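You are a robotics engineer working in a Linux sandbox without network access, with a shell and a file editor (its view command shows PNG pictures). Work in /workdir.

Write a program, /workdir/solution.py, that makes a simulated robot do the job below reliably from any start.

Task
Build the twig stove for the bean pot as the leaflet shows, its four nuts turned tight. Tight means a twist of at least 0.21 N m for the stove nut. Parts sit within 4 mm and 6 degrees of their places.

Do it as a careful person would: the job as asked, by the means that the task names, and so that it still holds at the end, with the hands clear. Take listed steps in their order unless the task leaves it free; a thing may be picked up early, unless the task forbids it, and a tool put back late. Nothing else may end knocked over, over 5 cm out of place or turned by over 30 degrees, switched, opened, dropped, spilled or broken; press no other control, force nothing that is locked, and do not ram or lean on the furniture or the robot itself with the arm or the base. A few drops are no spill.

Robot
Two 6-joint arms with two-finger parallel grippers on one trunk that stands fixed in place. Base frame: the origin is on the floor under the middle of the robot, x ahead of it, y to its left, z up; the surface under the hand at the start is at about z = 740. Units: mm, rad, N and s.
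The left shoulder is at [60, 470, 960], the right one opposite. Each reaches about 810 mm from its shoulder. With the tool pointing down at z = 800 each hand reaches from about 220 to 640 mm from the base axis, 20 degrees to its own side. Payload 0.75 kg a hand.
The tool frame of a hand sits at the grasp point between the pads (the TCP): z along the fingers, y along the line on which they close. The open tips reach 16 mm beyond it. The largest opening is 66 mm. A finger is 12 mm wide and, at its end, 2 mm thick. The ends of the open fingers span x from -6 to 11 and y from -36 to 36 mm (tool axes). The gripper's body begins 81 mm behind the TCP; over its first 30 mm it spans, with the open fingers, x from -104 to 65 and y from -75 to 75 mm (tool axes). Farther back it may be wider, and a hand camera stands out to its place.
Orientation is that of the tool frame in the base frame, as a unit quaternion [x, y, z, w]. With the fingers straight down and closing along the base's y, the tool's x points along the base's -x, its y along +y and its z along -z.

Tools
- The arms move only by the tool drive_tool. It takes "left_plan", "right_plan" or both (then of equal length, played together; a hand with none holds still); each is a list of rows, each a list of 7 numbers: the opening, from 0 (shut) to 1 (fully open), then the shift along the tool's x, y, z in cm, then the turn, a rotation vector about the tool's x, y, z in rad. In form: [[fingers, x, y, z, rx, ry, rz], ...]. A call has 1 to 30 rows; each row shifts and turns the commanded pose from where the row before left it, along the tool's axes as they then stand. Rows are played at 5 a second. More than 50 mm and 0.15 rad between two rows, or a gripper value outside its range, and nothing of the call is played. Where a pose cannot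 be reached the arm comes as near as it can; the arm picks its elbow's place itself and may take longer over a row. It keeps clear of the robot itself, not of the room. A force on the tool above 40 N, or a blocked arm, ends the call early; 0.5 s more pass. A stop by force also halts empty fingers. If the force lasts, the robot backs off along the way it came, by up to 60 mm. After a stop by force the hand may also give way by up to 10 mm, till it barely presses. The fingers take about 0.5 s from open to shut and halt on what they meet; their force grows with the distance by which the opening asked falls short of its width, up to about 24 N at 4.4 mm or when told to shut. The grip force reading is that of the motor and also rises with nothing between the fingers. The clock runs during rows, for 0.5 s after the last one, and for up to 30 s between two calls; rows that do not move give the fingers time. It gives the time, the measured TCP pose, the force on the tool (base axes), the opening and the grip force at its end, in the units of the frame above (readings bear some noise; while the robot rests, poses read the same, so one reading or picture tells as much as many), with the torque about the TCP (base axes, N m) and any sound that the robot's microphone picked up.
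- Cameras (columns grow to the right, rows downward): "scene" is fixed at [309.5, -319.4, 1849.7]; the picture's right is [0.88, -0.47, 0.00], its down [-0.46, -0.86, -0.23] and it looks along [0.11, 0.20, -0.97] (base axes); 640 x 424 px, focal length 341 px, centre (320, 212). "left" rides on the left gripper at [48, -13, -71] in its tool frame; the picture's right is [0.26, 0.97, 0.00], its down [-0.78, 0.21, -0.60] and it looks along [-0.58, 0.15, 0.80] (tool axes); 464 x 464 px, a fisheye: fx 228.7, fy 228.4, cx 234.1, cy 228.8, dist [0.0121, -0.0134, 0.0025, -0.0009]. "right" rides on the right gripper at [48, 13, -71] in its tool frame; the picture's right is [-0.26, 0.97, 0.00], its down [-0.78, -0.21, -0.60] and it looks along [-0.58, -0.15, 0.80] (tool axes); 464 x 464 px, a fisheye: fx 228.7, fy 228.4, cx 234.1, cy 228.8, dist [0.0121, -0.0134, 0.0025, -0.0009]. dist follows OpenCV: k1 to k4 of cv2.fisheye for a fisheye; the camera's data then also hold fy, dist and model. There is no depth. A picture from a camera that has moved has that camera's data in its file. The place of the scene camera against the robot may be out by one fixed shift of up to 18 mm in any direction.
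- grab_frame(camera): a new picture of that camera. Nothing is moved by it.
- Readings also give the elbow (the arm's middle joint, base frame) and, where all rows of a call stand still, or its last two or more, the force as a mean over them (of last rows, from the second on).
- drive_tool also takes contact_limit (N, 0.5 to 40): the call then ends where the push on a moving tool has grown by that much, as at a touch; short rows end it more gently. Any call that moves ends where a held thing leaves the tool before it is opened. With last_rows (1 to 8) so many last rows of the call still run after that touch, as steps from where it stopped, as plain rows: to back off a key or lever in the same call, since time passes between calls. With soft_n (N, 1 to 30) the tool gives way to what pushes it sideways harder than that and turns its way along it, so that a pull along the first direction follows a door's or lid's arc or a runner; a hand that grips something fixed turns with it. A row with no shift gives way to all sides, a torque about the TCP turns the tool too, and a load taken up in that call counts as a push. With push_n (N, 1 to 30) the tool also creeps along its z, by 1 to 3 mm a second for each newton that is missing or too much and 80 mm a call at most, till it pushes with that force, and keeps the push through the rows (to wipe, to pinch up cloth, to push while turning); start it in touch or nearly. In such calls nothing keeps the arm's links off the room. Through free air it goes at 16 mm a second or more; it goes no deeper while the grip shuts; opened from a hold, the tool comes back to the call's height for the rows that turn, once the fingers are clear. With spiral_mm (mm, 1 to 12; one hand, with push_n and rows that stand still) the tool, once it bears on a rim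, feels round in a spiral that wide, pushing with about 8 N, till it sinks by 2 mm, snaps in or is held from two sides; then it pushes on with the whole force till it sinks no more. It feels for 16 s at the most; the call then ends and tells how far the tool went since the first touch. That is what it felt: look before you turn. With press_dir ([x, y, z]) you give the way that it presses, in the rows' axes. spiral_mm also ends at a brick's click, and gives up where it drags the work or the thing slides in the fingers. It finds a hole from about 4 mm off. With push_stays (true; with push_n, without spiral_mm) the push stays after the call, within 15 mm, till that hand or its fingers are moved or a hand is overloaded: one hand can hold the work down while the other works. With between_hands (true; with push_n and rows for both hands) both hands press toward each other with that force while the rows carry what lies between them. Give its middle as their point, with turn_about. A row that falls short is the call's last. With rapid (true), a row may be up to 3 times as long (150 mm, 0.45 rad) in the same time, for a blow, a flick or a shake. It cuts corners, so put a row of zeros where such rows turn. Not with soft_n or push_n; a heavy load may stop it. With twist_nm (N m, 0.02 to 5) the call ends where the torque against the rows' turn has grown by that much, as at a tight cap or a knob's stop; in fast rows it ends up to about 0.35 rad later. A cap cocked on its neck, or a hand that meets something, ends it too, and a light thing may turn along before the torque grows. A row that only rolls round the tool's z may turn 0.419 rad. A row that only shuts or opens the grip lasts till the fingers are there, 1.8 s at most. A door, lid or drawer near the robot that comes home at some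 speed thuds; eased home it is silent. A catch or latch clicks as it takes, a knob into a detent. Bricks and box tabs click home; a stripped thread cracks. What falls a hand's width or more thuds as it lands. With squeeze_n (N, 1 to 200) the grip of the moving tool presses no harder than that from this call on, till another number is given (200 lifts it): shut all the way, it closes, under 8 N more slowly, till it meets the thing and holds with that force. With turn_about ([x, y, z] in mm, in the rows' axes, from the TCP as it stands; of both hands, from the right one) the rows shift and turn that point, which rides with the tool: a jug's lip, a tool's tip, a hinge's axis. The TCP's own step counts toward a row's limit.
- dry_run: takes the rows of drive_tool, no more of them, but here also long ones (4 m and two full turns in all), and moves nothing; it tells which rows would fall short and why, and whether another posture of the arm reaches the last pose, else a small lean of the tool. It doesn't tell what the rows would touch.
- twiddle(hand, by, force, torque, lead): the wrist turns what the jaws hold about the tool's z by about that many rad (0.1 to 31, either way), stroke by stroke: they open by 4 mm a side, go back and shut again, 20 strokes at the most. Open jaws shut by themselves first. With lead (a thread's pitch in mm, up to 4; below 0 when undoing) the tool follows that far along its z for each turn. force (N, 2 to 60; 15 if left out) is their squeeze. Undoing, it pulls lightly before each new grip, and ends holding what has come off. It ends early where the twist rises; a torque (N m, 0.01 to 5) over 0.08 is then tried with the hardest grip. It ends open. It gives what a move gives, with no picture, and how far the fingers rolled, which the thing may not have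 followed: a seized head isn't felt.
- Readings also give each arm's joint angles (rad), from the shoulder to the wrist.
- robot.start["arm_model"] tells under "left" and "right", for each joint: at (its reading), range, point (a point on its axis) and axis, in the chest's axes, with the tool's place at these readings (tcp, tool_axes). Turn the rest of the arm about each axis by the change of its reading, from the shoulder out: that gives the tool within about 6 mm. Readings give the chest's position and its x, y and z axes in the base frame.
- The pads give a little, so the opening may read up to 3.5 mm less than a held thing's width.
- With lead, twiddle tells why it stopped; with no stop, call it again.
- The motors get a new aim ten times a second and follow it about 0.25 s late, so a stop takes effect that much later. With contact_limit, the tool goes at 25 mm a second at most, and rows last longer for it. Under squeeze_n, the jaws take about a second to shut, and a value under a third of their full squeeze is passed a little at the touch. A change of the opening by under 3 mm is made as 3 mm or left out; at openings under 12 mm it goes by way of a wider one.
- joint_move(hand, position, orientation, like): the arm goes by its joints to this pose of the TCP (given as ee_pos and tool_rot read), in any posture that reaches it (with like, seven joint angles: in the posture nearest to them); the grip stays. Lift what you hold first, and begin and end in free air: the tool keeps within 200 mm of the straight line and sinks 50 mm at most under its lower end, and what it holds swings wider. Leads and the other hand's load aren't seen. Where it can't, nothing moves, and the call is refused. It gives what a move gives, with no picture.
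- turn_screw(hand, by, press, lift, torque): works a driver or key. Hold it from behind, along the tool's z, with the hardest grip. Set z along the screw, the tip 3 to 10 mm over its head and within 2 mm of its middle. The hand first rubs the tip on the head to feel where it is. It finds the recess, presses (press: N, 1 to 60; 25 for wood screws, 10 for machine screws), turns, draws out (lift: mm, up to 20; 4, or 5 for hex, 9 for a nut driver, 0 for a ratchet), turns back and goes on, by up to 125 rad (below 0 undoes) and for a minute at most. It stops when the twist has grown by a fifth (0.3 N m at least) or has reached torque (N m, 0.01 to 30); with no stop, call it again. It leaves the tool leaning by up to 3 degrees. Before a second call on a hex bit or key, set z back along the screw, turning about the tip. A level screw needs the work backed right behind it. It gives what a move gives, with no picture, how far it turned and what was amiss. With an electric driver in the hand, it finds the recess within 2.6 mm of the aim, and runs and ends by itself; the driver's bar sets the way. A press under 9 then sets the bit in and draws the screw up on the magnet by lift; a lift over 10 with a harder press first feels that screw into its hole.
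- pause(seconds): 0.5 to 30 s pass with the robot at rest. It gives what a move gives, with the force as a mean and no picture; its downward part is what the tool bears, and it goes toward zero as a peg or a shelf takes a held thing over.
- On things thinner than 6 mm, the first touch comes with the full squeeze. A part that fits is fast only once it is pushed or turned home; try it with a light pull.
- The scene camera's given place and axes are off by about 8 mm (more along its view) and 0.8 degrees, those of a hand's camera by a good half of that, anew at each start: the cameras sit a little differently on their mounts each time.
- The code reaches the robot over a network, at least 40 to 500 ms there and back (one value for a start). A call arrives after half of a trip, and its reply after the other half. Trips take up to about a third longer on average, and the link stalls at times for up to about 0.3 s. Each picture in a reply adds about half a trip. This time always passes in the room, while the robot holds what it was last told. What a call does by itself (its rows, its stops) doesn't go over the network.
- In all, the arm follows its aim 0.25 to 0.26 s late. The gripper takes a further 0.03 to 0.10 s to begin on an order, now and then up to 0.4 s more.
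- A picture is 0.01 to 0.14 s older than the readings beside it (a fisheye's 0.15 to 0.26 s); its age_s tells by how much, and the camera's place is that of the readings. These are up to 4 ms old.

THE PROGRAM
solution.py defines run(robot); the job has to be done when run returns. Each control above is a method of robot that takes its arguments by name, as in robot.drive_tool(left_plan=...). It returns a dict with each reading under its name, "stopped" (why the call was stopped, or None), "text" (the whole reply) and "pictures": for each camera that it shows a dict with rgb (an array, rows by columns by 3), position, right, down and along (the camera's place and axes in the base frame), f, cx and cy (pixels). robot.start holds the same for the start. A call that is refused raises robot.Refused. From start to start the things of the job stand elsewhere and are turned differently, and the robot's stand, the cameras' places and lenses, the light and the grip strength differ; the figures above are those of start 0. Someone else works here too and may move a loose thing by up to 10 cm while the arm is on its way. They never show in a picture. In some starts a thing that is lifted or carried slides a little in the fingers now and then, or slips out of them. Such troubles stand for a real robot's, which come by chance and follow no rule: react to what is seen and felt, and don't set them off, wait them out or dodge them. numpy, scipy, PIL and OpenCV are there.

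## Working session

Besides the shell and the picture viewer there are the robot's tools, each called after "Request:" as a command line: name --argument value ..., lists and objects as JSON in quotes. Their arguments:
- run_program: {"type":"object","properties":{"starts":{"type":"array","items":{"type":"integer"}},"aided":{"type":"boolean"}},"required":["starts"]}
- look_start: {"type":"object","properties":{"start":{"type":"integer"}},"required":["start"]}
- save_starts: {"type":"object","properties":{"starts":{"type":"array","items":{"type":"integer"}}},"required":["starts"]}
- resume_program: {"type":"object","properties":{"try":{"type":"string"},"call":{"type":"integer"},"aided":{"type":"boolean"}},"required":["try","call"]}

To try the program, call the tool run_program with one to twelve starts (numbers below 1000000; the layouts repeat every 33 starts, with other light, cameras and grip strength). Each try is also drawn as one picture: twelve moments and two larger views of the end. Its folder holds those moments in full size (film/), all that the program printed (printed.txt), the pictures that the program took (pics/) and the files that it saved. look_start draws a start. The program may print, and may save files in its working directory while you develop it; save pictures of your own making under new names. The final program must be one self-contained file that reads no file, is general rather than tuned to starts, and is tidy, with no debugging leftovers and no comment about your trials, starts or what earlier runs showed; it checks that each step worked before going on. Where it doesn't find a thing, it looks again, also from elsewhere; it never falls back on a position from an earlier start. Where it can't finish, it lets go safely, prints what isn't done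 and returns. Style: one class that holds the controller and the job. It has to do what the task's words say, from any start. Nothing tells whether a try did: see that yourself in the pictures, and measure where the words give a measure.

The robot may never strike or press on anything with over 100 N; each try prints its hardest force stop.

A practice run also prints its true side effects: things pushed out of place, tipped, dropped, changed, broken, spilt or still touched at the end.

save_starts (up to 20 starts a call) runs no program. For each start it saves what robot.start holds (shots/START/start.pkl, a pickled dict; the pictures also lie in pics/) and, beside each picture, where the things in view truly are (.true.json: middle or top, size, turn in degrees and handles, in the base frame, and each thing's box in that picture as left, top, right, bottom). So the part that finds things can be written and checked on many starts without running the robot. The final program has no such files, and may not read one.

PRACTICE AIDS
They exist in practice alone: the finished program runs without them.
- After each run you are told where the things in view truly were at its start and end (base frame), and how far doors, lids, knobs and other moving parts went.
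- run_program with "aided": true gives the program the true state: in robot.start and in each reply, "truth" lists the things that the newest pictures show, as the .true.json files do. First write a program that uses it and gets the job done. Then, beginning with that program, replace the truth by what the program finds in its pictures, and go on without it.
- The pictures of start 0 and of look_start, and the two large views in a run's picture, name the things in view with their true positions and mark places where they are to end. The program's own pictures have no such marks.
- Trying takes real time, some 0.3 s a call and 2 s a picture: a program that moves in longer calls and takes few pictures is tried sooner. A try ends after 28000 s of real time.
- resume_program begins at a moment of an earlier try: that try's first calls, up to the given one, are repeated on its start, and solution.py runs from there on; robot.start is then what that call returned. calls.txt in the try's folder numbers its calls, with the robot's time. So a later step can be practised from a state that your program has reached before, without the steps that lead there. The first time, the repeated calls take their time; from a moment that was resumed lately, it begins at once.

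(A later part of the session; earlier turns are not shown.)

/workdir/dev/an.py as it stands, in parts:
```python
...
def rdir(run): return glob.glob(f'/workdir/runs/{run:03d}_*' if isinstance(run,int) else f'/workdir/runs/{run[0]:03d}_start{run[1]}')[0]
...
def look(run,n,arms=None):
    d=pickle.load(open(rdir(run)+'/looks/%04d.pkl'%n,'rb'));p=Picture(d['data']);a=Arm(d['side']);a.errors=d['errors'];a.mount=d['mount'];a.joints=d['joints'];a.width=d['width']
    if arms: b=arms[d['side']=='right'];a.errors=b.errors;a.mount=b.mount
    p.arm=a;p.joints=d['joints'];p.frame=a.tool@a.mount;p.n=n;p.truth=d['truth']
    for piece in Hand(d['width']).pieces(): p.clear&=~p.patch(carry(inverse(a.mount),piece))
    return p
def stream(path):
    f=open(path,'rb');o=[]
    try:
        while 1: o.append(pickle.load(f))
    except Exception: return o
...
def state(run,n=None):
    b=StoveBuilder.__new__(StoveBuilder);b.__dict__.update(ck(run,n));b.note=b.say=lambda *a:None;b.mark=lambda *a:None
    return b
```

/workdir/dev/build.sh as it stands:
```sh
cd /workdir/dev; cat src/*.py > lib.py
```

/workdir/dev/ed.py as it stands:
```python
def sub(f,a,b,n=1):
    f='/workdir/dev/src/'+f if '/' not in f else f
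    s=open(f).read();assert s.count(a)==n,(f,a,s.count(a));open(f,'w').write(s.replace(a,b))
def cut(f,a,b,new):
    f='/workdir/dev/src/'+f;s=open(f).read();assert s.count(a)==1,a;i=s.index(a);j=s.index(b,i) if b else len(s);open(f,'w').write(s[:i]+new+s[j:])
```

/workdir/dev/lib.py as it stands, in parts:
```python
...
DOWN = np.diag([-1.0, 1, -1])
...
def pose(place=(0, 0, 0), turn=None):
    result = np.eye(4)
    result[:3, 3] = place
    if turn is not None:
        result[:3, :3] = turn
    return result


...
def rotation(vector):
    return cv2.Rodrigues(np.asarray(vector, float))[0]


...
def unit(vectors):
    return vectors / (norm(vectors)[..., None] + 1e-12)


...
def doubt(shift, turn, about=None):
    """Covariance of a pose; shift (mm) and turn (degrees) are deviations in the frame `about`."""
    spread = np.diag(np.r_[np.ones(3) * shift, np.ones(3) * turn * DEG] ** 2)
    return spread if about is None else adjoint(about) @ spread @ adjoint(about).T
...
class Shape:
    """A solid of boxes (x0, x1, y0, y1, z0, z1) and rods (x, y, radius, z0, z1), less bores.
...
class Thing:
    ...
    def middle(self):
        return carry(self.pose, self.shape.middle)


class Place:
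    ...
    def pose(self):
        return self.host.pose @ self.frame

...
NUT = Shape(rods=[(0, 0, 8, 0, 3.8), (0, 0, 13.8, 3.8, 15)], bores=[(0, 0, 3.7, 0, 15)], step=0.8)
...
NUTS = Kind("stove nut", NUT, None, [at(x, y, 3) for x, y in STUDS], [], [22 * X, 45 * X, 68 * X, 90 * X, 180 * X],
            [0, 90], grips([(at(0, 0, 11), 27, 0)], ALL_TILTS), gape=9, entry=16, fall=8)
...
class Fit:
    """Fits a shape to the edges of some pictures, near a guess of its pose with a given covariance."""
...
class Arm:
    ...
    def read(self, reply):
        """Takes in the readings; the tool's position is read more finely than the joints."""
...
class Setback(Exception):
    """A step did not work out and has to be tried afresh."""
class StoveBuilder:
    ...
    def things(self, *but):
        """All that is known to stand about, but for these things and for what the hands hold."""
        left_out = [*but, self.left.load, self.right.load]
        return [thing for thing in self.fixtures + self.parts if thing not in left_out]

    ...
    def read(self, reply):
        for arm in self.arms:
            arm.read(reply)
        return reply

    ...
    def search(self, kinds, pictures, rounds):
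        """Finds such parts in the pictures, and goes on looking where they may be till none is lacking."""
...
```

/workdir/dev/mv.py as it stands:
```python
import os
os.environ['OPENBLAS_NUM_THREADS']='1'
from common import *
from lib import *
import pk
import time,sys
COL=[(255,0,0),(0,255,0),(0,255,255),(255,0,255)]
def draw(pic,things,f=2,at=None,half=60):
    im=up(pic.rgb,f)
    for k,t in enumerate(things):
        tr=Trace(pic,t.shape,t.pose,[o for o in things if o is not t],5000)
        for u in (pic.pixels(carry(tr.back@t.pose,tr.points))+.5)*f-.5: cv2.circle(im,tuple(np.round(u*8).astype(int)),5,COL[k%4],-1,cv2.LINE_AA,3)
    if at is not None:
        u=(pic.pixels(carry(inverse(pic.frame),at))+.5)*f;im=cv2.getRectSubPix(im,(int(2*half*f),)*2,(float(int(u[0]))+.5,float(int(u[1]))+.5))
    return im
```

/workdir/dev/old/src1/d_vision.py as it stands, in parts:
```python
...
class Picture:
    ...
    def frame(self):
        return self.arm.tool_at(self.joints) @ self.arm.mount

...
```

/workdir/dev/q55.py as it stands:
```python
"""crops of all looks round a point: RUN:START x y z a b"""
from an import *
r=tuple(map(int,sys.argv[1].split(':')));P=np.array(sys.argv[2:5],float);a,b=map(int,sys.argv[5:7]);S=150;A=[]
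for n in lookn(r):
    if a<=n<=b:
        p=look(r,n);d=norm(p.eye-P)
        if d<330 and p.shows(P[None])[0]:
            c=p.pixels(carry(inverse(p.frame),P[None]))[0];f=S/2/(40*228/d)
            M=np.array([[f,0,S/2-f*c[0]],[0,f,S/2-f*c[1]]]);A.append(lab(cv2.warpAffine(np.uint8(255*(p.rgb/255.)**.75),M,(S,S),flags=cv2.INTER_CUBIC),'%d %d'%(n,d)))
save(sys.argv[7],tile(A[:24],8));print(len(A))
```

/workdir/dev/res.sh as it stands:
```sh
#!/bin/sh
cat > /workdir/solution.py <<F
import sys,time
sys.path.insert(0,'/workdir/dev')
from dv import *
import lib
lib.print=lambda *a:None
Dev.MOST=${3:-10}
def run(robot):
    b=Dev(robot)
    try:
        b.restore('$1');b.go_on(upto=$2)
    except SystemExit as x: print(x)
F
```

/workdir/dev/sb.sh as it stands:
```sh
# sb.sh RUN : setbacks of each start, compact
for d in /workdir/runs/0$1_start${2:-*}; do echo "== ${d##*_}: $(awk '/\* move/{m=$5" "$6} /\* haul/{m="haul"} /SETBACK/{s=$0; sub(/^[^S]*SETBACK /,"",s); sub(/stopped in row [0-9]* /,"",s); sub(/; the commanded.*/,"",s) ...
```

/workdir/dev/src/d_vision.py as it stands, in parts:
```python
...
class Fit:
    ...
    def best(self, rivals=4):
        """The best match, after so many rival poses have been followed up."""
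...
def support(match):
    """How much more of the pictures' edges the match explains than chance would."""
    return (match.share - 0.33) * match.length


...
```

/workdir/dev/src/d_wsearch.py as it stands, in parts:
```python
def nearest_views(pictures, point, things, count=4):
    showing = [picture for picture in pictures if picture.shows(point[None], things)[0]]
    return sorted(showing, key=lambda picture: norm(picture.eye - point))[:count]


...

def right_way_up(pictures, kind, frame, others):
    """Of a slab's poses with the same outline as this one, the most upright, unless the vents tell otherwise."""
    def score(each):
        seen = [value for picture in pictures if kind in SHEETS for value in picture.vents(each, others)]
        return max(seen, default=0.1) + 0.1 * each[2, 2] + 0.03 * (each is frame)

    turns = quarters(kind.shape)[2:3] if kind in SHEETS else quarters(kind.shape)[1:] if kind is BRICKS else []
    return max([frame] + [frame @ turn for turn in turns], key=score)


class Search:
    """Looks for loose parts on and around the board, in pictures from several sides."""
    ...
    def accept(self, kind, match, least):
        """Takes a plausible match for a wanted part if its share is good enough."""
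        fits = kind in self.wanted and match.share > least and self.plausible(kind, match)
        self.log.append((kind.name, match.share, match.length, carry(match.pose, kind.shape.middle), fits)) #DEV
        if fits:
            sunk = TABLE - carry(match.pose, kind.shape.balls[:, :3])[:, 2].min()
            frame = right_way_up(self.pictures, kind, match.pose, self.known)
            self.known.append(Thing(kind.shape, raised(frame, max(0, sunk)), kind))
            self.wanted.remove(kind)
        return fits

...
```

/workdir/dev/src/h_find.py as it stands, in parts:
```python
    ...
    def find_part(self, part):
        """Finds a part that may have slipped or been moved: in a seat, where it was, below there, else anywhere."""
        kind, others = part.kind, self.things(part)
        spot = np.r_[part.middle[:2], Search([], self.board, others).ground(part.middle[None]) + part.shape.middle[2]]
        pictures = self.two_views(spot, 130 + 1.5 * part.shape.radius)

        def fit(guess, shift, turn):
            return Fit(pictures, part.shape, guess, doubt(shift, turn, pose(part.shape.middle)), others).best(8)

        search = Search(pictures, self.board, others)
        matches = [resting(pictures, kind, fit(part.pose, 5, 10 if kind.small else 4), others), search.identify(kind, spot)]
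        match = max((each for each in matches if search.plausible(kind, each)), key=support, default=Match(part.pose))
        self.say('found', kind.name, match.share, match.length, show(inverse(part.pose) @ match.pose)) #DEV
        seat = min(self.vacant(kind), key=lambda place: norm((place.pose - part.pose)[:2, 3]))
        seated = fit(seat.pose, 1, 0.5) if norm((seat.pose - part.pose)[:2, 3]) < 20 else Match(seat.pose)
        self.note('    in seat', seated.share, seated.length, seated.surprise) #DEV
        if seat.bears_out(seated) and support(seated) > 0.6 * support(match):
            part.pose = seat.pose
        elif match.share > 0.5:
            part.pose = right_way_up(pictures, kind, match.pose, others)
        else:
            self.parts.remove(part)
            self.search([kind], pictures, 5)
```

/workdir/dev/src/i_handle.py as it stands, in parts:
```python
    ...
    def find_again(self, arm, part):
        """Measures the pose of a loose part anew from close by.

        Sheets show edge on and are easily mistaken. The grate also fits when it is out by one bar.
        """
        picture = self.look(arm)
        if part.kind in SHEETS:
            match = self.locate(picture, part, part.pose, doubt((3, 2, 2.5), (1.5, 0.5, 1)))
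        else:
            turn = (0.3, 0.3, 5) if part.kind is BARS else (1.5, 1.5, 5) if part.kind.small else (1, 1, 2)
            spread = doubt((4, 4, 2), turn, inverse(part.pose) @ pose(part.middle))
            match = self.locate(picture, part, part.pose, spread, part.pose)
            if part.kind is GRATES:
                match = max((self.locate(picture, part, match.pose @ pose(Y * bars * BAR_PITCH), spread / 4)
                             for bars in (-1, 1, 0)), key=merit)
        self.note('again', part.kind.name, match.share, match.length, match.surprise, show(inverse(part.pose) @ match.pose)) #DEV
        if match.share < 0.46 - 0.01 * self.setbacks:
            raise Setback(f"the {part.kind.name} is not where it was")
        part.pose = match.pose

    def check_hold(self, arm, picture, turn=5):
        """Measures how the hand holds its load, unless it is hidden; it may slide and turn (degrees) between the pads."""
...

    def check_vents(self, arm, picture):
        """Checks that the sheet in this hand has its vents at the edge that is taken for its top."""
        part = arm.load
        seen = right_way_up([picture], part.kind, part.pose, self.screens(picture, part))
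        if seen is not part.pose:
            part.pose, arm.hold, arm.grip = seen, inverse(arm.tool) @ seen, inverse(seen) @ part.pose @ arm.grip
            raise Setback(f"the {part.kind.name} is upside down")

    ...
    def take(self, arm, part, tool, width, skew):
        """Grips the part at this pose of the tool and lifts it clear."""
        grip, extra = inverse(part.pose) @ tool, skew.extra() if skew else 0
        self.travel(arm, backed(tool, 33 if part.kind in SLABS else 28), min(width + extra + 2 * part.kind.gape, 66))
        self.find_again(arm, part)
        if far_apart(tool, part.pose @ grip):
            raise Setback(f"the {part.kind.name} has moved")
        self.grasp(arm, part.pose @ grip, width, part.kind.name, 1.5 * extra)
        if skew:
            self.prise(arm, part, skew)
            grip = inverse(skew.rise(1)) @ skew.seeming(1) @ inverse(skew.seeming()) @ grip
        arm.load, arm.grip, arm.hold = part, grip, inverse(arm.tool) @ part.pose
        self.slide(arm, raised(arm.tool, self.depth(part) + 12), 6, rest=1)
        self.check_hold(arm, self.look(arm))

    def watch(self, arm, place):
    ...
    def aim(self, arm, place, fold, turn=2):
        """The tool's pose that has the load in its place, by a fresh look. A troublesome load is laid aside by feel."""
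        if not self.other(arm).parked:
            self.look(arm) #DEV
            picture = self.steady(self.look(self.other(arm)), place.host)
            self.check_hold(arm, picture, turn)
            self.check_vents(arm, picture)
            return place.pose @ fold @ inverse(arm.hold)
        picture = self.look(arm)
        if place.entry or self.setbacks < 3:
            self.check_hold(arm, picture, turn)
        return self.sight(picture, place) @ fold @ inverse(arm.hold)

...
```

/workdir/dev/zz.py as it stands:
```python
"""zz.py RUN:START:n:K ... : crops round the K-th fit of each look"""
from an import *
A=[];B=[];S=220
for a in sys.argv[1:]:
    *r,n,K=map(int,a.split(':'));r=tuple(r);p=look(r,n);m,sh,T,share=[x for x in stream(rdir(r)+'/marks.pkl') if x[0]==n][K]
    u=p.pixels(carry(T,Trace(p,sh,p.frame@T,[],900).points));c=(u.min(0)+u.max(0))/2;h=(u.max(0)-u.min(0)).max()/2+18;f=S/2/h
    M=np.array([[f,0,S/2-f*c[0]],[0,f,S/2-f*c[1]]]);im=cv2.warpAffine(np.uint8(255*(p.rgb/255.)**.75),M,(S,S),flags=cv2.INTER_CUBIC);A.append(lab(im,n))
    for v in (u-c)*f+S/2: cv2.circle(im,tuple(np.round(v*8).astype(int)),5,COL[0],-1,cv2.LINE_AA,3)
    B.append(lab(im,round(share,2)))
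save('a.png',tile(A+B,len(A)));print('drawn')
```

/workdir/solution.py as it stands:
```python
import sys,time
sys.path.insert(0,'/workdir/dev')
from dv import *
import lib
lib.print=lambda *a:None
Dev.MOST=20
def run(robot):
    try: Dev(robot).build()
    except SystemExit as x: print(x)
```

```bash
cd /workdir/dev; sh sb.sh 66 2>&1 | cut -c1-700
```

```text
== start132:  fitted 19/19
== start137: [65] haul: (right hand): arm was blocked|[86] haul: (right hand): arm was blocked|[112] haul: (right hand): arm was blocked| fitted 19/19
== start149: [249] fire brick: (right hand): held thing left tool|[736] nut: nut has moved |[817] nut: (left hand): held thing left tool|[836] nut: nut can't be put down as it is held |[1024] pot rest: pot rest is not where it was put |[1095] twig bar: twig bar has moved | fitted 19/19
== start151: [64] haul: (right hand): arm was blocked|[334] front: (right hand): held thing left tool|[471] nut: (left hand): held thing left tool|[629] nut: nut does not get tight |[689] nut: nut does not get tight |[751] nut: nut does not get tight |[812] nut: nut does not get tight |[871] nut: nut does not get tight |[930] nut: nut does not get tight |[989] nut: nut does not get tight |[1048] nut: nut does not get tight |[1109] nut: nut does not get tight |[1171] nut: nut does not get tight |[1232] nut: nut does not get tight |[1291] nut: nut does not get tight |[1350] nut: nut does not get tight |[1409] nut: nut does not get tight | fitted 12/19
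== start152: [123] nut: (left hand): arm was blocked| fitted 19/19
== start155: [121] pot rest: (right hand): arm was blocked|[143] haul: (right hand): arm was blocked|[164] haul: (right hand): arm was blocked|[187] haul: (right hand): arm was blocked|[212] haul: (right hand): arm was blocked|[234] haul: (right hand): arm was blocked| fitted 19/19
== start158: [513] top: (left hand): held thing left tool|[932] pot rest: (right hand): held thing left tool|[1110] pot rest: no pot rest was found |[1188] pot rest: no pot rest was found |[1257] pot rest: no pot rest was found |[1332] pot rest: no pot rest was found |[1405] pot rest: no pot rest was found |[1458] pot rest: pot rest is not where it was |[1596] pot rest: no hand can take pot rest to its place |[1614] pot rest: no hand can take pot rest to its place |[1791] pot rest: fingers did not get pot rest |[1970] pot rest: no pot rest was found |[2041] pot rest: no pot rest was found |[2074] pot rest: pot rest has moved |[2249] pot rest: no pot rest was found | fitted 17/19
== start161: [405] wall: wall has slid in fingers |[426] wall: wall has slid in fingers |[915] pot rest: (right hand): held thing left tool|[1107] twig bar: twig bar has moved |[1125] twig bar: (right hand): force|[1144] twig bar: (right hand): force| fitted 19/19
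== start163: [85] nut: (right hand): arm was blocked|[107] haul: (right hand): arm was blocked|[129] haul: (right hand): arm was blocked|[155] haul: (left hand): arm was blocked|[908] twig bar: (right hand): held thing left tool| fitted 19/19
== start164: [347] wall: wall has slid in fingers |[368] wall: wall has slid in fingers | fitted 19/19
```

```bash
cd /workdir/dev; sed -n '/^\[45[0-9] /,/^\[690 /p' ../runs/066_start151/log.txt | grep -v "settle\|drift\|lower\|TEXT stops\|  wide\|   back" | cut -c1-150 | awk '/stroked/{n++; if(n%6!=1) next} {print}' | head -70; echo; sed -n '/^\[91[0-9] /,/^\[960 /p' ../runs/066_start158/log.txt | grep -v "settle\|drift\|lower\|TEXT stops\|  wide\|   back" | cut -c1-220 | head -24
```

```text
[451 828] stroked False 28 27.1 0.04
[471 903] SETBACK stopped in row 8 (left hand): the held thing left the tool; the commanded pose is now the measured one 
[482 924] * base 0.68 2837.15 [ 3.1 -0.8  0.4 -0.1  0.4  1.8]
[489 942] * found stove nut 0.0 0.0 [0. 0. 0. 0. 0. 0.]
[489 942]     in seat 0.49 414.0 4.79
[489 942] CHECKPOINT nut on
[489 942] * stroke 0.67 left 29 0.31
[493 953] * seated stove nut 0.82 2.45 [-1.  -0.7 -0.3  0.9 -1.   0.4]
[503 978] * wrench left 0.0 [0.15 0.38 0.3  0.16 0.18 0.1  0.05 0.11] 26.0 22.8
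[506 982] * seated stove nut 0.81 2.72 [-1.2 -0.5 -0.9  0.7  0.1  0.4]
[506 982] CHECKPOINT fitted stove nut
[506 982] * move stove nut 0.47 right 1 
[511 998] again stove nut 0.77 294.0 2.9 [-0.   1.5  3.   0.4  0.7  2. ]
[515 1005] gripped 27.1 27 0.0 23.5
[517 1008] hold 27.1 0.76 236 11.14 [ 0.4 -0.2  2.1  0.4  0.8 -0.1]
[517 1008] put 0.03 8
[520 1018] CHECKPOINT hover
[520 1018] joints [ 0.65  0.66  1.02 -0.07  1.28  0.07]
[521 1018] hold 27.1 0.81 240 3.51 [ 0.4 -0.3  1.7  0.5 -1.  -0.1]
[523 1020] hold 27.1 0.8 242 0.2 [ 0.4 -0.3  1.7  0.6 -1.1 -0.1]
[528 1025] hold 27.1 0.82 238 0.16 [ 0.5 -0.3  1.7  0.6 -1.1 -0.1]
[528 1025] in 0 8.72 0.77 [ 0.07 -0.19  0.27]
[528 1025] * inserted stove nut 0 8.72 0.77
[531 1029] * seated stove nut 0.8 1.72 [-0.8 -1.1  5.3  1.  -1.3  0. ]
[531 1029] CHECKPOINT nut on
[531 1029] * stroke 1.28 right 29 0.31
[534 1038] * seated stove nut 0.72 3.06 [-1.8 -1.7  4.7  0.9  1.1 -0.1]
[536 1046] stroked False 28 26.0 0.06
[548 1105] stroked False 28 26.0 0.07
[561 1140] * wrench right 0.01 [-0.05  0.11  0.29  0.34  0.26  0.2   0.08  0.06] 25.8 23.1
[564 1144] * seated stove nut 0.79 5.63 [-2.5 -0.9 -0.7  2.3  0.2  0.6]
[564 1144] CHECKPOINT fitted stove nut
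[564 1144] * move stove nut 1.51 left 1 
[568 1156] again stove nut 0.74 322.13 1.08 [ 1.2 -1.5  0.8 -0.6 -2.9 -0. ]
[571 1162] gripped 27.1 27 0.0 23.2
[573 1165] hold 27.1 0.65 287 45.92 [-1.1  0.3  0.4  0.1  0.8 -0.1]
[573 1165] put 0.98 8
[575 1173] CHECKPOINT hover
[575 1173] joints [-0.55  0.73  1.28 -1.25  0.85 -1.45]
[576 1173] hold 27.1 0.72 286 6.09 [-0.7  0.1 -0.   0.   1.9 -0.2]
[578 1175] hold 27.1 0.72 286 0.32 [-0.7  0.  -0.  -0.   2.  -0.3]
[584 1181] hold 27.1 0.71 289 1.65 [-0.5  0.  -0.5 -0.1  1.6 -0.3]
[584 1181] in 0 8.47 0.92 [-0.49 -0.14  0.02]
[584 1181] * inserted stove nut 0 8.47 0.92
[587 1185] * seated stove nut 0.77 5.64 [-1.1 -0.9 -3.5 -1.6  0.4  0.1]
[587 1185] CHECKPOINT nut on
[587 1185] * stroke 2.88 left 8 29.82
[590 1193] * seated stove nut 0.76 5.02 [-0.9 -0.5 -3.  -0.3 -1.7 -0.1]
[600 1218] * wrench left 0.01 [ 0.02  0.08 -0.06 -0.05  0.04 -0.04 -0.01  0.05] 26.0 22.9
[610 1250] stroked False 7 26.0 0.08
[622 1288] stroked False 7 26.0 0.1
[629 1310] SETBACK the nut does not get tight 
[641 1337] * base 0.67 2808.64 [ 0.4  0.5 -0.2 -0.2 -0.5 -0.1]
[647 1348] * found stove nut 0.0 0.0 [0. 0. 0. 0. 0. 0.]
[647 1348]     in seat 0.77 296.0 18.9
[647 1348] CHECKPOINT nut on
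[647 1348] * stroke 2.86 left 8 30.36
[650 1357] * seated stove nut 0.78 5.4 [-0.7 -0.5 -3.4 -0.2 -1.8  0.2]
[660 1382] * wrench left 0.04 [ 0.   -0.03  0.   -0.03 -0.02 -0.04 -0.07 -0.04] 26.0 22.9
[666 1400] stroked False 7 26.0 0.07
[678 1439] stroked False 7 26.0 0.05
[689 1473] SETBACK the nut does not get tight 

[914 1618] hold 17.7 0.73 120 1.21 [-1.2 -0.2  0.8 -0.1 -0.5  0.1]
[914 1618] in 0 4.09 0.53 [ 0.34 -0.12  0.09]
[917 1620] hold 17.7 0.79 90 0.36 [-1.3 -0.2  1.  -0.1 -0.2  0.1]
[917 1620] down 0 0.93 0.41 [ 0.01  0.11 -0.17]
[917 1620] * inserted pot rest 0 0.93 0.41
[920 1624] * seated pot rest 0.8 0.45 [-0.3 -1.1  0.2 -1.7  0.6  0. ]
[920 1624] CHECKPOINT fitted pot rest
[920 1624] * move pot rest 0.7 right 1 
[924 1633] again pot rest 0.86 210.0 0.57 [ 0.8  1.8 -0.2 -0.5 -0.4  1.6]
[928 1638] gripped 17.7 19 0.0 32.0
[930 1640] hold 17.7 0.81 192 4.44 [ 0.9 -0.  -0.2 -0.2 -0.3  0.4]
[930 1640] put 0.42 1
[932 1644] TEXT stopped in row 4 (right hand): the held thing left the tool; the commanded pose is now the measured one
[932 1644] SETBACK stopped in row 4 (right hand): the held thing left the tool; the commanded pose is now the measured one 
[933 1645] TEXT heard: thud
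[942 1661] * found pot rest 0.0 0.0 [0. 0. 0. 0. 0. 0.]
[942 1661]     in seat 0.0 0.0 0.0
[942 1661] * search 0 ['pot rest'] [[283.0, -558.0, 752.0], [198.0, -84.0, 749.0]]
[955 1683] * search 1 ['pot rest'] [[447.0, 369.0, 760.0], [193.0, 80.0, 766.0]]
[973 1722] * search 2 ['pot rest'] [[267.0, 391.0, 750.0], [214.0, 383.0, 763.0]]
[992 1759] * search 3 ['pot rest'] [[180.0, -535.0, 764.0], [226.0, -533.0, 747.0]]
[1015 1805] * search 4 ['pot rest'] [[543.0, 369.0, 759.0], [544.0, 274.0, 761.0]]
[1043 1867] * search 5 ['pot rest'] [[416.0, -11.0, 884.0], [543.0, 369.0, 758.0]]
[1043 1867] * search 0 ['pot rest'] []
```

```bash
cd /workdir/dev; python zz.py 066:151:568:0 066:151:576:0 066:151:584:0 066:151:587:-1 066:151:590:-1 066:151:647:-1 && python v.py 66:151 584 587 -587 644 && echo ok; cat v.py | head -20; ls -t ../view | head -3
```

```text
drawn
ok
"""v.py RUN[:START] n n ... : looks with their fits drawn (n<0: none drawn)"""
from an import *
a=sys.argv[1].split(':');r=int(a[0]) if len(a)==1 else tuple(map(int,a))
ms=stream(rdir(r)+'/marks.pkl');ns=[int(x) for x in sys.argv[2:]];f=2 if len(ns)<=2 else 1.4 if len(ns)<=3 else 1;ims=[]
for n in ns:
    p=look(r,abs(n));p.rgb=np.uint8(255*(p.rgb/255.)**.75);im=up(p.rgb,f)
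    for k,(m,sh,T,share) in enumerate([x for x in ms if x[0]==n]):
        tr=Trace(p,sh,p.frame@T,[],900)
        for u in (p.pixels(carry(T,tr.points))+.5)*f-.5: cv2.circle(im,tuple(np.round(u*8).astype(int)),5,COL[k%4],-1,cv2.LINE_AA,3)
    ims.append(lab(im,abs(n)))
save('a.png',tile(ims,min(len(ns),4 if len(ns)>6 or len(ns)==4 else 3)))
a.png
b.png
c.png
```

View /workdir/view/a.png

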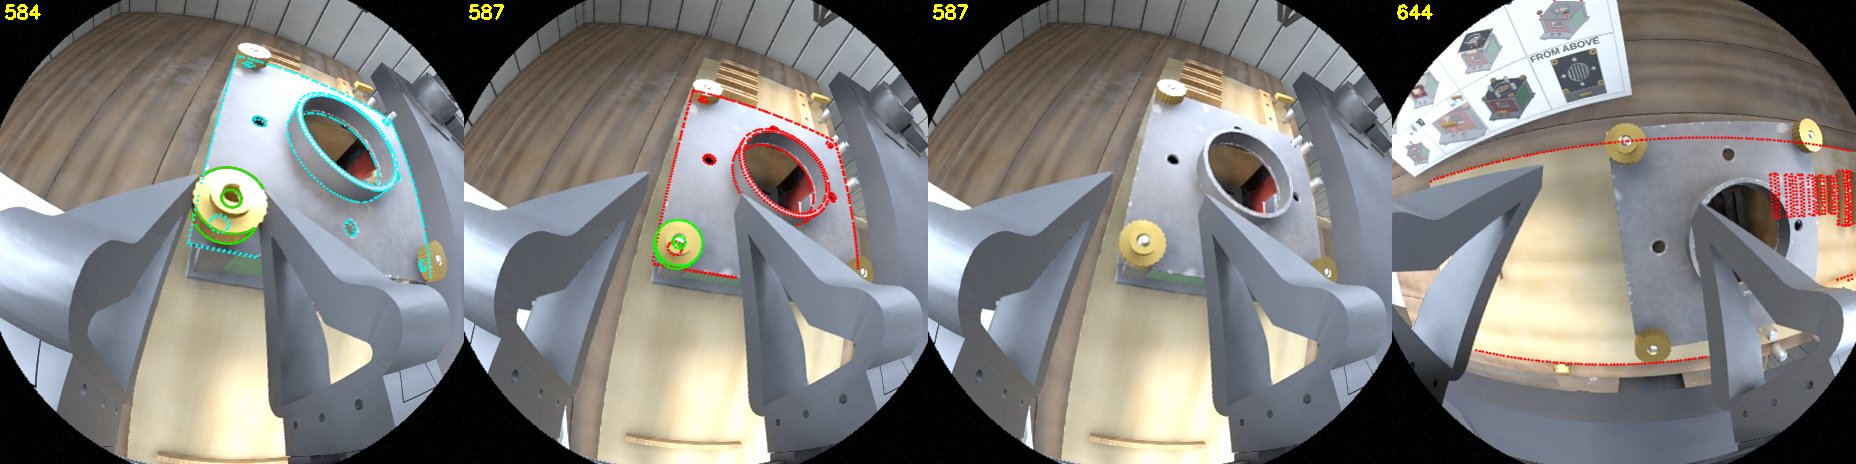

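```bash
cd /workdir/dev; python - <<'E'
from an import *
r=(66,151);c=state(r,0);c=state(r,564)
for p in c.parts:
    if p.kind is NUTS: print(p.fitted,p.middle.round(),p.pose[:3,2].round(2))
m=[p for p in c.parts if p.kind is NUTS and not p.fitted]
open('/tmp/pts','w').write('\n'.join(' '.join('%.0f'%v for v in p.middle) for p in m))
E
i=0; while read l || [ -n "$l" ]; do i=$((i+1)); sed 's/40\*228/26*228/' q55.py > /tmp/q55b.py; python - 66:151 $l 0 570 n$i.png < /tmp/q55b.py; done < /tmp/pts; python zz.py 066:151:511:0 066:151:517:0 066:151:568:0 066:151:573:0 066:151:576:0 066:151:587:-1; python -c "
import cv2,numpy as np
L=[cv2.imread('../view/'+f) for f in ('n1.png','n2.png','a.png')];L=[L[0][:150],L[1][:150],L[2][:220]];w=max(x.shape[1] for x in L);cv2.imwrite('../view/a.png',np.vstack([np.pad(x,((0,0),(0,w-x.shape[1]),(0,0))) for x in L]))"
```

```text
True [357.   5. 882.] [0. 0. 1.]
True [ 515. -137.  882.] [0. 0. 1.]
False [214. 145. 754.] [-0.84 -0.22  0.49]
False [294. 380. 754.] [-0.04 -1.   -0.01]
4
4
drawn
```

View /workdir/view/a.png

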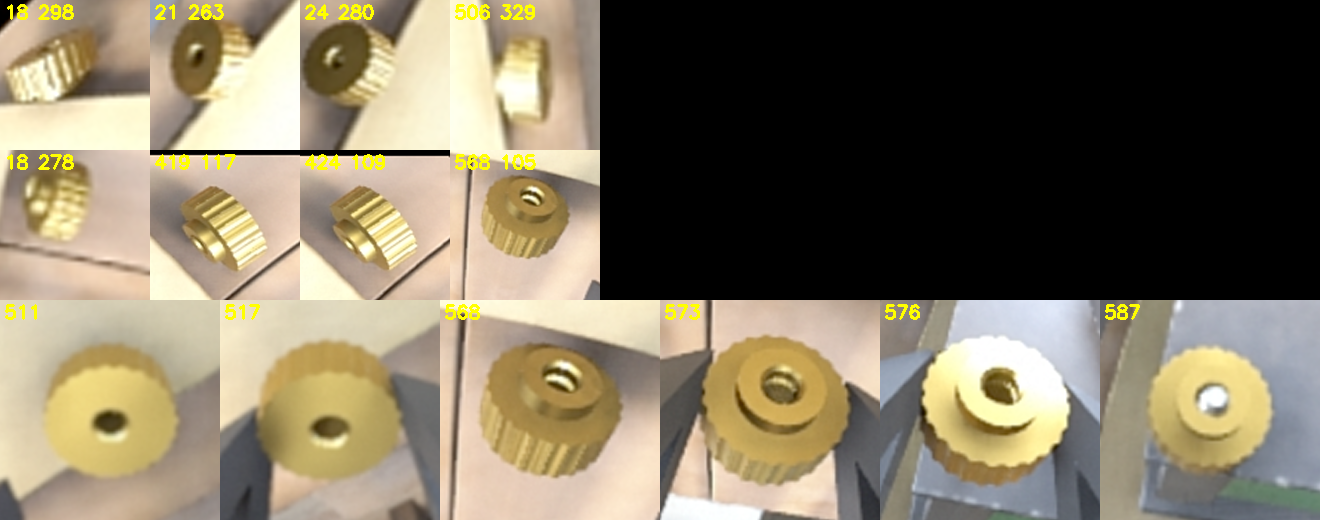

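```bash
cd /workdir/dev; cat > q59.py <<'E'
from an import *
import re
from multiprocessing import Pool
FLIP=pose(18.8*Z,rotation(X*np.pi))
HUB=Shape(rods=[(0,0,8,0,3.8)],step=.8);BODY=Shape(rods=[(0,0,13.8,3.8,15)])
def one(a):
    r,n,k=a
    p=look(r,n);ms=[x for x in stream(rdir(r)+'/marks.pkl') if x[0]==n and len(x[1].rods)==2 and x[1].rods[1,2]==13.8]
    if not ms: return None
    g=p.frame@max(ms,key=lambda m:m[3])[2];o=[]
    for f in (g,g@FLIP):
        m=Fit([p],NUT,f,doubt(2,4,pose(NUT.middle))).best();o+=[m.share,m.length,support(m)]
    return r,n,k,unit(p.eye-g[:3,3])@g[:3,2],o
if __name__=='__main__':
    L=[]
    for d in sorted(glob.glob('/workdir/runs/0[56]*_start*')):
        r=tuple(map(int,d.split('/')[-1].split('_start')))
        try: t=open(d+'/log.txt').read()
        except Exception: continue
        L+=[(r,int(m[1]),m[2]) for m in re.finditer(r'\[(\d+) \d+\] (again|\* seated) stove nut',t)]
        L+=[(r,int(m[1]),'hold') for m in re.finditer(r'gripped \S+ 27 .*\n(?:.*TEXT.*\n|.*wide.*\n)*\[(\d+) \d+\] hold',t)]
    with Pool(2) as P: R=[x for x in P.map(one,L) if x]
    pickle.dump(R,open('/tmp/q59.pkl','wb'))
    for k in('again','hold','* seated'):
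        S=np.array([x[4] for x in R if x[2]==k]);print(k,len(S),'share diff pct',np.percentile(S[:,3]-S[:,0],[5,50,90,97,100]),'support ratio',np.percentile(S[:,5]/S[:,2],[5,50,90,97,100]))
    for x in R:
        if x[4][3]>x[4][0]-.01 or x[0]==(66,151) and x[1]<660: print(x[0],x[1],x[2],'%.2f'%x[3],np.round(x[4],2))
E
timeout 570 python q59.py
```

```text
again 264 share diff pct [-0.31 -0.25 -0.13 -0.04  0.1 ] support ratio [0.36 0.57 0.77 0.96 3.28]
hold 138 share diff pct [-0.45 -0.32 -0.2  -0.13  0.07] support ratio [0.16 0.38 0.62 0.71 2.02]
* seated 534 share diff pct [-0.33 -0.27 -0.21 -0.16  0.02] support ratio [0.45 0.57 0.72 0.88 1.58]
(55, 117) 680 again 0.08 [  0.38 208.    11.37   0.44 334.    37.3 ]
(58, 112) 910 again 0.04 [  0.51 268.    48.21   0.61 286.    78.86]
(66, 151) 419 again 0.94 [  0.83 316.   156.44   0.51 474.    83.95]
(66, 151) 441 * seated 0.93 [  0.73 296.   116.93   0.47 446.    62.5 ]
(66, 151) 445 * seated 0.94 [  0.77 340.   150.43   0.55 508.   110.51]
(66, 151) 493 * seated 0.94 [  0.77 330.   144.12   0.51 488.    87.82]
(66, 151) 506 * seated 0.96 [  0.77 290.   128.12   0.48 432.    64.18]
(66, 151) 511 again 0.88 [  0.77 294.   130.1    0.47 440.    63.46]
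(66, 151) 531 * seated 0.92 [  0.79 260.   119.91   0.51 386.    70.44]
(66, 151) 534 * seated 0.93 [  0.69 296.   106.62   0.44 444.    50.32]
(66, 151) 564 * seated 0.95 [  0.75 274.   113.94   0.47 404.    56.11]
(66, 151) 568 again 0.76 [  0.73 330.14 133.26   0.72 490.21 189.52]
(66, 151) 587 * seated 0.97 [  0.72 262.   101.49   0.67 390.   131.1 ]
(66, 151) 590 * seated 0.79 [  0.74 328.03 133.07   0.71 490.12 185.45]
(66, 151) 650 * seated 0.76 [  0.76 330.39 140.65   0.72 496.66 195.4 ]
(66, 151) 891 * seated 0.75 [  0.74 341.12 141.05   0.75 509.72 212.45]
(66, 151) 950 * seated 0.78 [  0.71 330.5  124.96   0.71 498.76 190.09]
(66, 151) 1070 * seated 0.77 [  0.71 330.26 125.54   0.73 494.36 198.25]
(66, 151) 1370 * seated 0.77 [  0.73 336.65 133.68   0.72 498.97 196.34]
(66, 151) 424 hold 0.88 [  0.75 275.67 115.71   0.38 482.48  22.39]
(66, 151) 517 hold 0.81 [  0.76 238.03 103.53   0.43 408.33  40.09]
(66, 151) 573 hold 0.89 [  0.7  287.79 105.11   0.76 490.8  212.79]
```

```bash
cd /workdir/dev; cat > /tmp/e.py <<'E'
from ed import sub, cut
cut('d_wsearch.py','def right_way_up','    def score(each):','''def right_way_up(pictures, kind, frame, others):
    """Of a part's poses with much the same outline as this one, the likeliest.

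    A nut is told by its hub. A slab is taken to be as upright as may be, unless its vents tell otherwise.
    """
    if kind is NUTS:
        same, flipped = (Fit(pictures, NUT, each, doubt(2, 4, pose(NUT.middle)), others).best()
                         for each in (frame, frame @ pose(18.8 * Z, DOWN)))
        return flipped.pose if support(flipped) > 1.15 * support(same) + 10 else frame

''')
sub('d_wsearch.py','''            frame = right_way_up(self.pictures, kind, match.pose, self.known)
''','''            pictures = nearest_views(self.pictures, match.pose[:3, 3], self.known) if kind.small else self.pictures
            frame = right_way_up(pictures, kind, match.pose, self.known)
''')
cut('i_handle.py','    def check_vents','        part = arm.load','''    def check_way_up(self, arm, picture):
        """Checks that the sheet or nut in this hand is not the other way up than it is taken to be."""
''')
sub('i_handle.py','self.check_vents(arm, picture)','self.check_way_up(arm, picture)')
sub('i_handle.py','''        self.check_hold(arm, self.look(arm))
''','''        picture = self.look(arm)
        self.check_hold(arm, picture)
        if part.kind is NUTS:
            self.check_way_up(arm, picture)
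''')
sub('i_handle.py','''            raise Setback(f"the {part.kind.name} is not where it was")
        part.pose = match.pose
''','''            raise Setback(f"the {part.kind.name} is not where it was")
        part.pose = right_way_up([picture], NUTS, match.pose, self.things(part)) if part.kind is NUTS else match.pose
''')
sub('h_find.py','''            part.pose = seat.pose
''','''            part.pose = right_way_up(pictures, kind, seat.pose, others) if kind is NUTS else seat.pose
''')
E
python - < /tmp/e.py; sh build.sh; grep -n "^def far_apart" -A6 src/*.py; grep -n "^DOWN" src/*.py; sed -n '/^\[1099 /,/^\[1180 /p' ../runs/066_start161/log.txt | grep -v "drift\|lower\|TEXT stops\|  wide\|   back" | cut -c1-200 | head -50; sed -n '/^\[81[0-9] /,/^\[850 /p' ../runs/066_start149/log.txt | grep -v "settle\|drift\|lower\|TEXT stops\|  wide\|   back" | cut -c1-150 | head; sed -n '/^\[101[0-9] /,/^\[1070 /p' ../runs/066_start149/log.txt | grep -v "settle\|drift\|lower\|TEXT stops\|  wide\|   back" | cut -c1-150 | head -20
```

```text
src/a_head.py:70:def far_apart(first, second):
src/a_head.py-71-    return norm(to_change(inverse(first) @ second) / [14, 14, 14, 0.3, 0.3, 0.3]) > 1
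src/a_head.py-72-
src/a_head.py-73-
src/a_head.py-74-def raised(frame, height, up=Z):
src/a_head.py-75-    return pose(height * up) @ frame
src/a_head.py-76-
src/a_head.py:19:DOWN = np.diag([-1.0, 1, -1])
[1101 2154] hold 17.9 0.86 121 0.6 [ 0.1 -0.3 -1.  -0.3  2.6 -0.3]
[1101 2154] in 0 1.63 0.21 [-0.31 -0.17 -0.08]
[1101 2154] * inserted pot rest 0 1.63 0.21
[1104 2157] * seated pot rest 0.98 0.26 [-0.1 -0.1  0.6  0.3  0.6 -0. ]
[1104 2157] CHECKPOINT fitted pot rest
[1104 2157] * move twig bar 2.37 right 1 
[1107 2165] again twig bar 0.56 252.0 22.73 [  4.2  28.1 -21.1   4.1  -0.5  -9.1]
[1107 2165] SETBACK the twig bar has moved 
[1116 2179] * found twig bar 0.59 754.0 [ -1.6 -30.9  34.5 -11.9 118.2 114.2]
[1116 2179]     in seat 0.0 0.0 0.0
[1116 2179] * move twig bar 9.88 right 43 
[1119 2190] again twig bar 0.65 306.01 7.03 [ 3.9 -3.9  0.8  0.1  0.9  0.4]
[1120 2192] settle [ 1.41 -0.68  0.68]
[1121 2194] settle [ 0.28 -0.27 -3.02]
[1122 2195] settle [ 0.18 -0.19 -2.92]
[1123 2196] settle [ 0.08 -0.09 -2.92]
[1124 2197] settle [-0.22 -0.05 -2.73]
[1125 2198] SETBACK stopped in row 1 (right hand): the force on the tool passed its limit at 50 N (the readings are from after the stop); the commanded pose is now the measured one 
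[1135 2212] * found twig bar 0.61 656.0 [-3.8  2.9  0.7 -0.1 -0.5  0.1]
[1135 2212]     in seat 0.0 0.0 0.0
[1135 2212] * move twig bar 9.95 right 43 
[1138 2224] again twig bar 0.65 304.01 3.16 [ 3.4 -2.6  0.9  0.1  1.3  0.1]
[1139 2226] settle [1.54 1.2  0.34]
[1140 2228] settle [-0.16  1.15 -1.59]
[1141 2229] settle [-0.26  1.13 -1.59]
[1142 2230] settle [-0.26  1.23 -1.49]
[1143 2231] settle [-0.37  1.23 -1.49]
[1144 2232] SETBACK stopped in row 1 (right hand): the force on the tool passed its limit at 45 N (the readings are from after the stop); the commanded pose is now the measured one 
[1154 2246] * found twig bar 0.6 766.0 [-3.   4.9  3.1  1.2 -0.8 -0.5]
[1154 2246]     in seat 0.0 0.0 0.0
[1154 2246] * move twig bar 9.72 right 43 
[1158 2262] again twig bar 0.57 450.06 1.52 [ 1.8 -0.1 -1.3  0.3 -0.2  0.1]
[1159 2264] settle [ 1.51 -0.83  0.64]
[1160 2266] settle [ 1.68 -0.85  0.62]
[1161 2267] settle [ 1.42 -0.83  0.63]
[1162 2268] settle [ 0.93 -0.82  0.43]
[1163 2270] gripped 57.3 57.4 0.0 33.2
[1165 2272] hold 57.3 0.62 457 8.18 [-1.3 -0.6  0.9 -1.1  7.7 -0.3]
[1165 2272] put 7.87 0.0
[1167 2277] CHECKPOINT hover
[1167 2277] joints [ 0.59  0.73  1.42 -0.08  1.11  2.2 ]
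[1169 2278] settle [0.06 0.49 0.89]
[1175 2282] in 0 -0.34 0.89 [0.27 0.22 0.4 ]
[1175 2282] * inserted twig bar 0 -0.34 0.89
[813 1494] again stove nut 0.72 274.0 14.65 [ 2.5  1.7 -0.3 -5.8  0.3 -2.8]
[816 1500] gripped 27.0 27 0.0 32.8
[817 1502] TEXT stopped in row 7 (left hand): the held thing left the tool; the commanded pose is now the measured one
[817 1502] SETBACK stopped in row 7 (left hand): the held thing left the tool; the commanded pose is now the measured one 
[827 1519] * found stove nut 0.53 282.0 [ -4.3  -9.5 -22.6  13.5   4.7   4.2]
[827 1519]     in seat 0.0 0.0 0.0
[827 1519] * move stove nut 2.68 left 1 
[831 1528] again stove nut 0.68 294.0 16.18 [ 1.8  2.3  2.2 -5.8 -3.2 -5.5]
[834 1535] gripped 26.6 27 0.0 33.4
[836 1537] hold 26.6 0.75 248 1.77 [-1.3  0.1  0.9 -0.2  4.3 -0.1]
[1011 1884] hold 17.6 0.62 89 6.31 [-0.2 -0.4 -0.1  0.  -0.1 -0.1]
[1018 1889] hold 17.6 0.65 88 7.27 [-0.2 -0.4 -0.   0.  -0.2 -0.1]
[1018 1889] in 0 4.29 0.52 [ 0.23  0.12 -0.24]
[1021 1891] hold 17.6 0.65 88 6.86 [-0.3 -0.4  0.1  0.  -0.2 -0.1]
[1021 1891] down 0 3.16 0.62 [ 0.18  0.15 -0.21]
[1021 1891] * inserted pot rest 0 3.16 0.62
[1024 1895] * seated pot rest 0.55 47.13 [-0.   1.2 10.1  3.7  1.4 -0. ]
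[1024 1895] SETBACK the pot rest is not where it was put 
[1035 1917] * base 0.63 2400.27 [ 0.  -0.1 -0.1  0.1 -0.1  0.3]
[1042 1934] * found pot rest 0.76 194.0 [ 0.8 -0.4  0.5 -0.9 -0.7  7. ]
[1042 1934]     in seat 0.76 194.0 1.52
[1042 1934] CHECKPOINT fitted pot rest
[1042 1934] * move pot rest 9.23 right 46 
[1046 1948] again pot rest 0.96 226.0 0.8 [ 1.   1.3  0.8 -0.3 -2.3 -0. ]
[1050 1954] gripped 17.6 19 0.0 33.1
[1052 1956] hold 17.6 0.66 172 6.74 [ 0.4  0.4 -2.1  0.8 -0.7 -1.4]
[1052 1956] put 7.62 0.0
[1055 1967] CHECKPOINT hover
[1055 1967] joints [0.51 1.01 0.98 0.24 1.62 0.54]
[1056 1967] hold 17.6 0.72 166 12.05 [ 0.3  0.2 -1.8  0.6 -0.3 -1.1]
```

```bash
cd /workdir/dev; sh res.sh 066_start151/ck_587.pkl None 14
```

```text
(no output)
```

Request:
resume_program --try "066_start151" --call 587

```text
start 151: the program ran to its end; ended at 2122 s after 400 calls; force stops 0; side effects: none; picture: runs/067_start151/film.png
truly, at the start (base frame, mm): stove base middle [419.0, -67.0, 821.0], turned -90.0 degrees; ash pan middle [478.0, 98.0, 763.0], turned -90.0 degrees; fire grate middle [353.0, 98.0, 766.0], turned -90.0 degrees; fire brick middle [462.0, -197.0, 795.0], turned 0.0 degrees; fire brick middle [462.0, -245.0, 795.0], turned 0.0 degrees; fire brick middle [462.0, -293.0, 795.0], turned 0.0 degrees; stove wall middle [457.0, -460.0, 801.0], turned 0.0 degrees; stove wall middle [457.0, -420.0, 801.0], turned 0.0 degrees; stove wall middle [457.0, -380.0, 801.0], turned 0.0 degrees; stove front middle [457.0, -340.0, 801.0], turned 0.0 degrees; stove top middle [443.0, 261.0, 771.0], turned -90.0 degrees; pot rest middle [246.0, -388.0, 774.0], turned -173.0 degrees; pot rest middle [209.0, -213.0, 762.0],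 turned -48.0 degrees; pot rest middle [225.0, -291.0, 774.0], turned -63.0 degrees; pot rest middle [271.0, -173.0, 774.0], turned 8.0 degrees; twig bar middle [246.0, -458.0, 770.0], turned 21.0 degrees
truly, at the end (base frame, mm): stove base middle [411.0, -69.0, 821.0], turned -87.0 degrees; ash pan middle [435.0, -68.0, 783.0], turned -85.0 degrees; fire grate middle [435.0, -68.0, 801.0], turned -85.0 degrees; fire brick middle [493.0, -65.0, 815.0], turned 93.0 degrees; fire brick middle [432.0, -10.0, 815.0], turned 2.0 degrees; fire brick middle [437.0, -127.0, 815.0], turned 3.0 degrees; stove wall middle [431.0, 7.0, 821.0], turned -177.0 degrees; stove wall middle [439.0, -143.0, 821.0], turned -177.0 degrees; stove front middle [360.0, -72.0, 821.0], turned 93.0 degrees; stove top middle [435.0, -67.0, 881.0], turned 93.0 degrees; pot rest middle [433.0, -7.0, 884.0], turned 6.0 degrees; pot rest middle [496.0, -64.0, 884.0], turned 139.0 degrees; pot rest middle [374.0, -71.0, 884.0], turned 125.0 degrees; pot rest middle [439.0, -128.0, 884.0], turned -43.0 degrees; twig bar middle [322.0, -74.0, 790.0], turned -87.0 degrees; stove nut middle [513.0, -139.0, 882.0], turned 178.0 degrees
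[]
```

```bash
cd /workdir/dev; grep "SETBACK\|inserted\|\* move\|wrench\|found\|fitted" ../runs/067_start151/log.txt | cut -c1-150 | head -50
```

```text
[600 1218] * wrench left 0.01 [ 0.09  0.02  0.04 -0.01  0.   -0.03 -0.03  0.02] 27.1 22.7
[629 1310] SETBACK the nut does not get tight 
[647 1348] * found stove nut 0.0 0.0 [0. 0. 0. 0. 0. 0.]
[647 1348] * move stove nut 8.13 left 46 
[668 1392] * inserted stove nut 0 0.47 2.39
[676 1410] * found stove nut 0.64 480.0 [-3.6 -1.1 -1.8 -0.8 -1.8  6. ]
[676 1410] * move stove nut 1.5 left 1 
[697 1447] * inserted stove nut 0 8.63 1.88
[733 1572] * wrench right 0.02 [ 0.27  0.3   0.24  0.22  0.09  0.09 -0.11  0.1 ] 26.0 23.1
[736 1576] CHECKPOINT fitted stove nut
[736 1576] * move stove nut 3.52 left 1 
[741 1592] SETBACK the stove nut has moved 
[750 1608] * found stove nut 0.55 346.0 [ 0.8 -4.6 -0.8  1.   3.7  5.5]
[750 1608] * move stove nut 2.54 left 1 
[772 1644] * inserted stove nut 0 6.47 1.08
[855 1900] * wrench left 0.09 [-0.02 -0.04  0.24  0.17  0.12  0.07  0.02 -0.11] 26.9 23.3
[858 1904] CHECKPOINT fitted stove nut
[858 1904] * move pot rest 0.0 right 1 
[881 1942] * inserted pot rest 0 0.34 0.74
[884 1946] CHECKPOINT fitted pot rest
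[884 1946] * move pot rest 0.0 right 1 
[905 1982] * inserted pot rest 0 1.75 0.57
[908 1987] CHECKPOINT fitted pot rest
[908 1987] * move pot rest 0.24 right 1 
[931 2025] * inserted pot rest 0 1.39 0.1
[934 2029] CHECKPOINT fitted pot rest
[934 2029] * move pot rest 0.24 right 1 
[955 2067] * inserted pot rest 0 2.69 0.46
[958 2072] CHECKPOINT fitted pot rest
[958 2072] * move twig bar 0.8 right 1 
[983 2112] * inserted twig bar 0 1.51 1.59
[986 2117] CHECKPOINT fitted twig bar
```

```bash
cd /workdir/dev; python - <<'E'
import glob,re,numpy as np
R=[]
for d in sorted(glob.glob('/workdir/runs/0[56]*_start*/log.txt')):
    L=open(d).read().split('\n');w=[];st=None
    for l in L:
        m=re.search(r'\* stroke (\S+) (\w+) (\d+) (\S+)',l)
        if m: st=m.groups()
        m=re.search(r'wrench (\w+) (\S+) \[(.*)\] (\S+) (\S+)',l)
        if m: w.append((float(m[2]),np.array(m[3].split(),float),float(m[5])))
        if 'CHECKPOINT fitted stove nut' in l and w:
            R.append((d[14:27],st,len(w),*w[-1]));w=[]
P=np.array([x[4].max() for x in R]);G=np.array([x[5] for x in R])
print(len(R),np.percentile(P,[0,5,25,50,75,100]),'grip',np.percentile(G,[0,5,25,50,100]))
print('peak/grip',np.percentile(P/G*1000,[0,5,25,50,75,100]).round(1))
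for x in R:
    if x[4].max()<0.31: print(*x)
E
```

```text
136 [0.24 0.27 0.34 0.39 0.45 0.56] grip [19.1   20.875 27.175 32.35  33.6  ]
peak/grip [ 8.3  9.5 11.9 13.3 15.  19.6]
053_start70/l ('0.55', 'right', '29', '0.26') 1 -0.04 [0.28 0.17] 32.8
053_start94/l ('0.55', 'left', '29', '0.33') 1 0.03 [0.08 0.3  0.27] 20.9
055_start110/ ('0.55', 'left', '29', '0.03') 1 0.02 [-0.16  0.12  0.27  0.25  0.16  0.13  0.07  0.03] 20.4
055_start110/ ('2.15', 'right', '10', '19.97') 2 0.09 [ 0.29  0.2  -0.02  0.08 -0.04 -0.14  0.07  0.21] 20.6
055_start117/ ('2.31', 'left', '12', '33.5') 1 0.1 [ 0.26  0.2   0.2   0.18 -0.03 -0.01  0.08  0.21] 21.0
058_start111/ ('2.83', 'left', '8', '30.0') 1 0.14 [ 0.19  0.18  0.08  0.06 -0.18 -0.16  0.06  0.28] 31.6
058_start112/ ('2.82', 'left', '8', '29.63') 1 0.07 [ 0.26  0.22  0.09  0.12  0.04 -0.07  0.15  0.29] 29.2
058_start139/ ('2.12', 'left', '10', '20.19') 1 0.06 [ 0.23  0.17  0.13  0.05 -0.05  0.02  0.15  0.27] 23.8
058_start139/ ('0.55', 'right', '29', '0.3') 1 0.02 [ 0.04  0.25  0.27  0.27  0.19  0.14  0.02 -0.07] 23.9
063_start102/ ('2.95', 'left', '10', '40.06') 1 0.05 [ 0.26  0.29  0.19  0.1  -0.14  0.18  0.22  0.14] 32.9
063_start124/ ('2.79', 'left', '10', '30.13') 1 0.07 [0.27 0.25 0.16 0.09 0.01 0.02 0.22 0.28] 26.6
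063_start126/ ('2.87', 'left', '8', '30.0') 1 0.06 [ 0.25  0.15  0.1   0.05 -0.02 -0.03  0.16  0.08] 26.2
066_start137/ ('2.65', 'left', '10', '30.31') 1 0.11 [0.12 0.   0.17 0.25 0.27 0.19 0.16 0.14] 32.7
066_start149/ ('2.25', 'left', '12', '30.09') 1 0.11 [0.28 0.22 0.16 0.12 0.05 0.03 0.24 0.26] 33.0
066_start163/ ('2.53', 'left', '10', '30.16') 1 0.03 [0.12 0.21 0.3  0.3  0.28 0.22 0.12 0.01] 27.2
066_start164/ ('0.55', 'left', '29', '0.04') 1 0.03 [0.26 0.22 0.2  0.09 0.11 0.   0.01 0.2 ] 21.0
067_start151/ ('0.55', 'right', '29', '0.37') 2 0.02 [ 0.27  0.3   0.24  0.22  0.09  0.09 -0.11  0.1 ] 23.1
067_start151/ ('2.87', 'left', '8', '30.32') 1 0.09 [-0.02 -0.04  0.24  0.17  0.12  0.07  0.02 -0.11] 23.3
```

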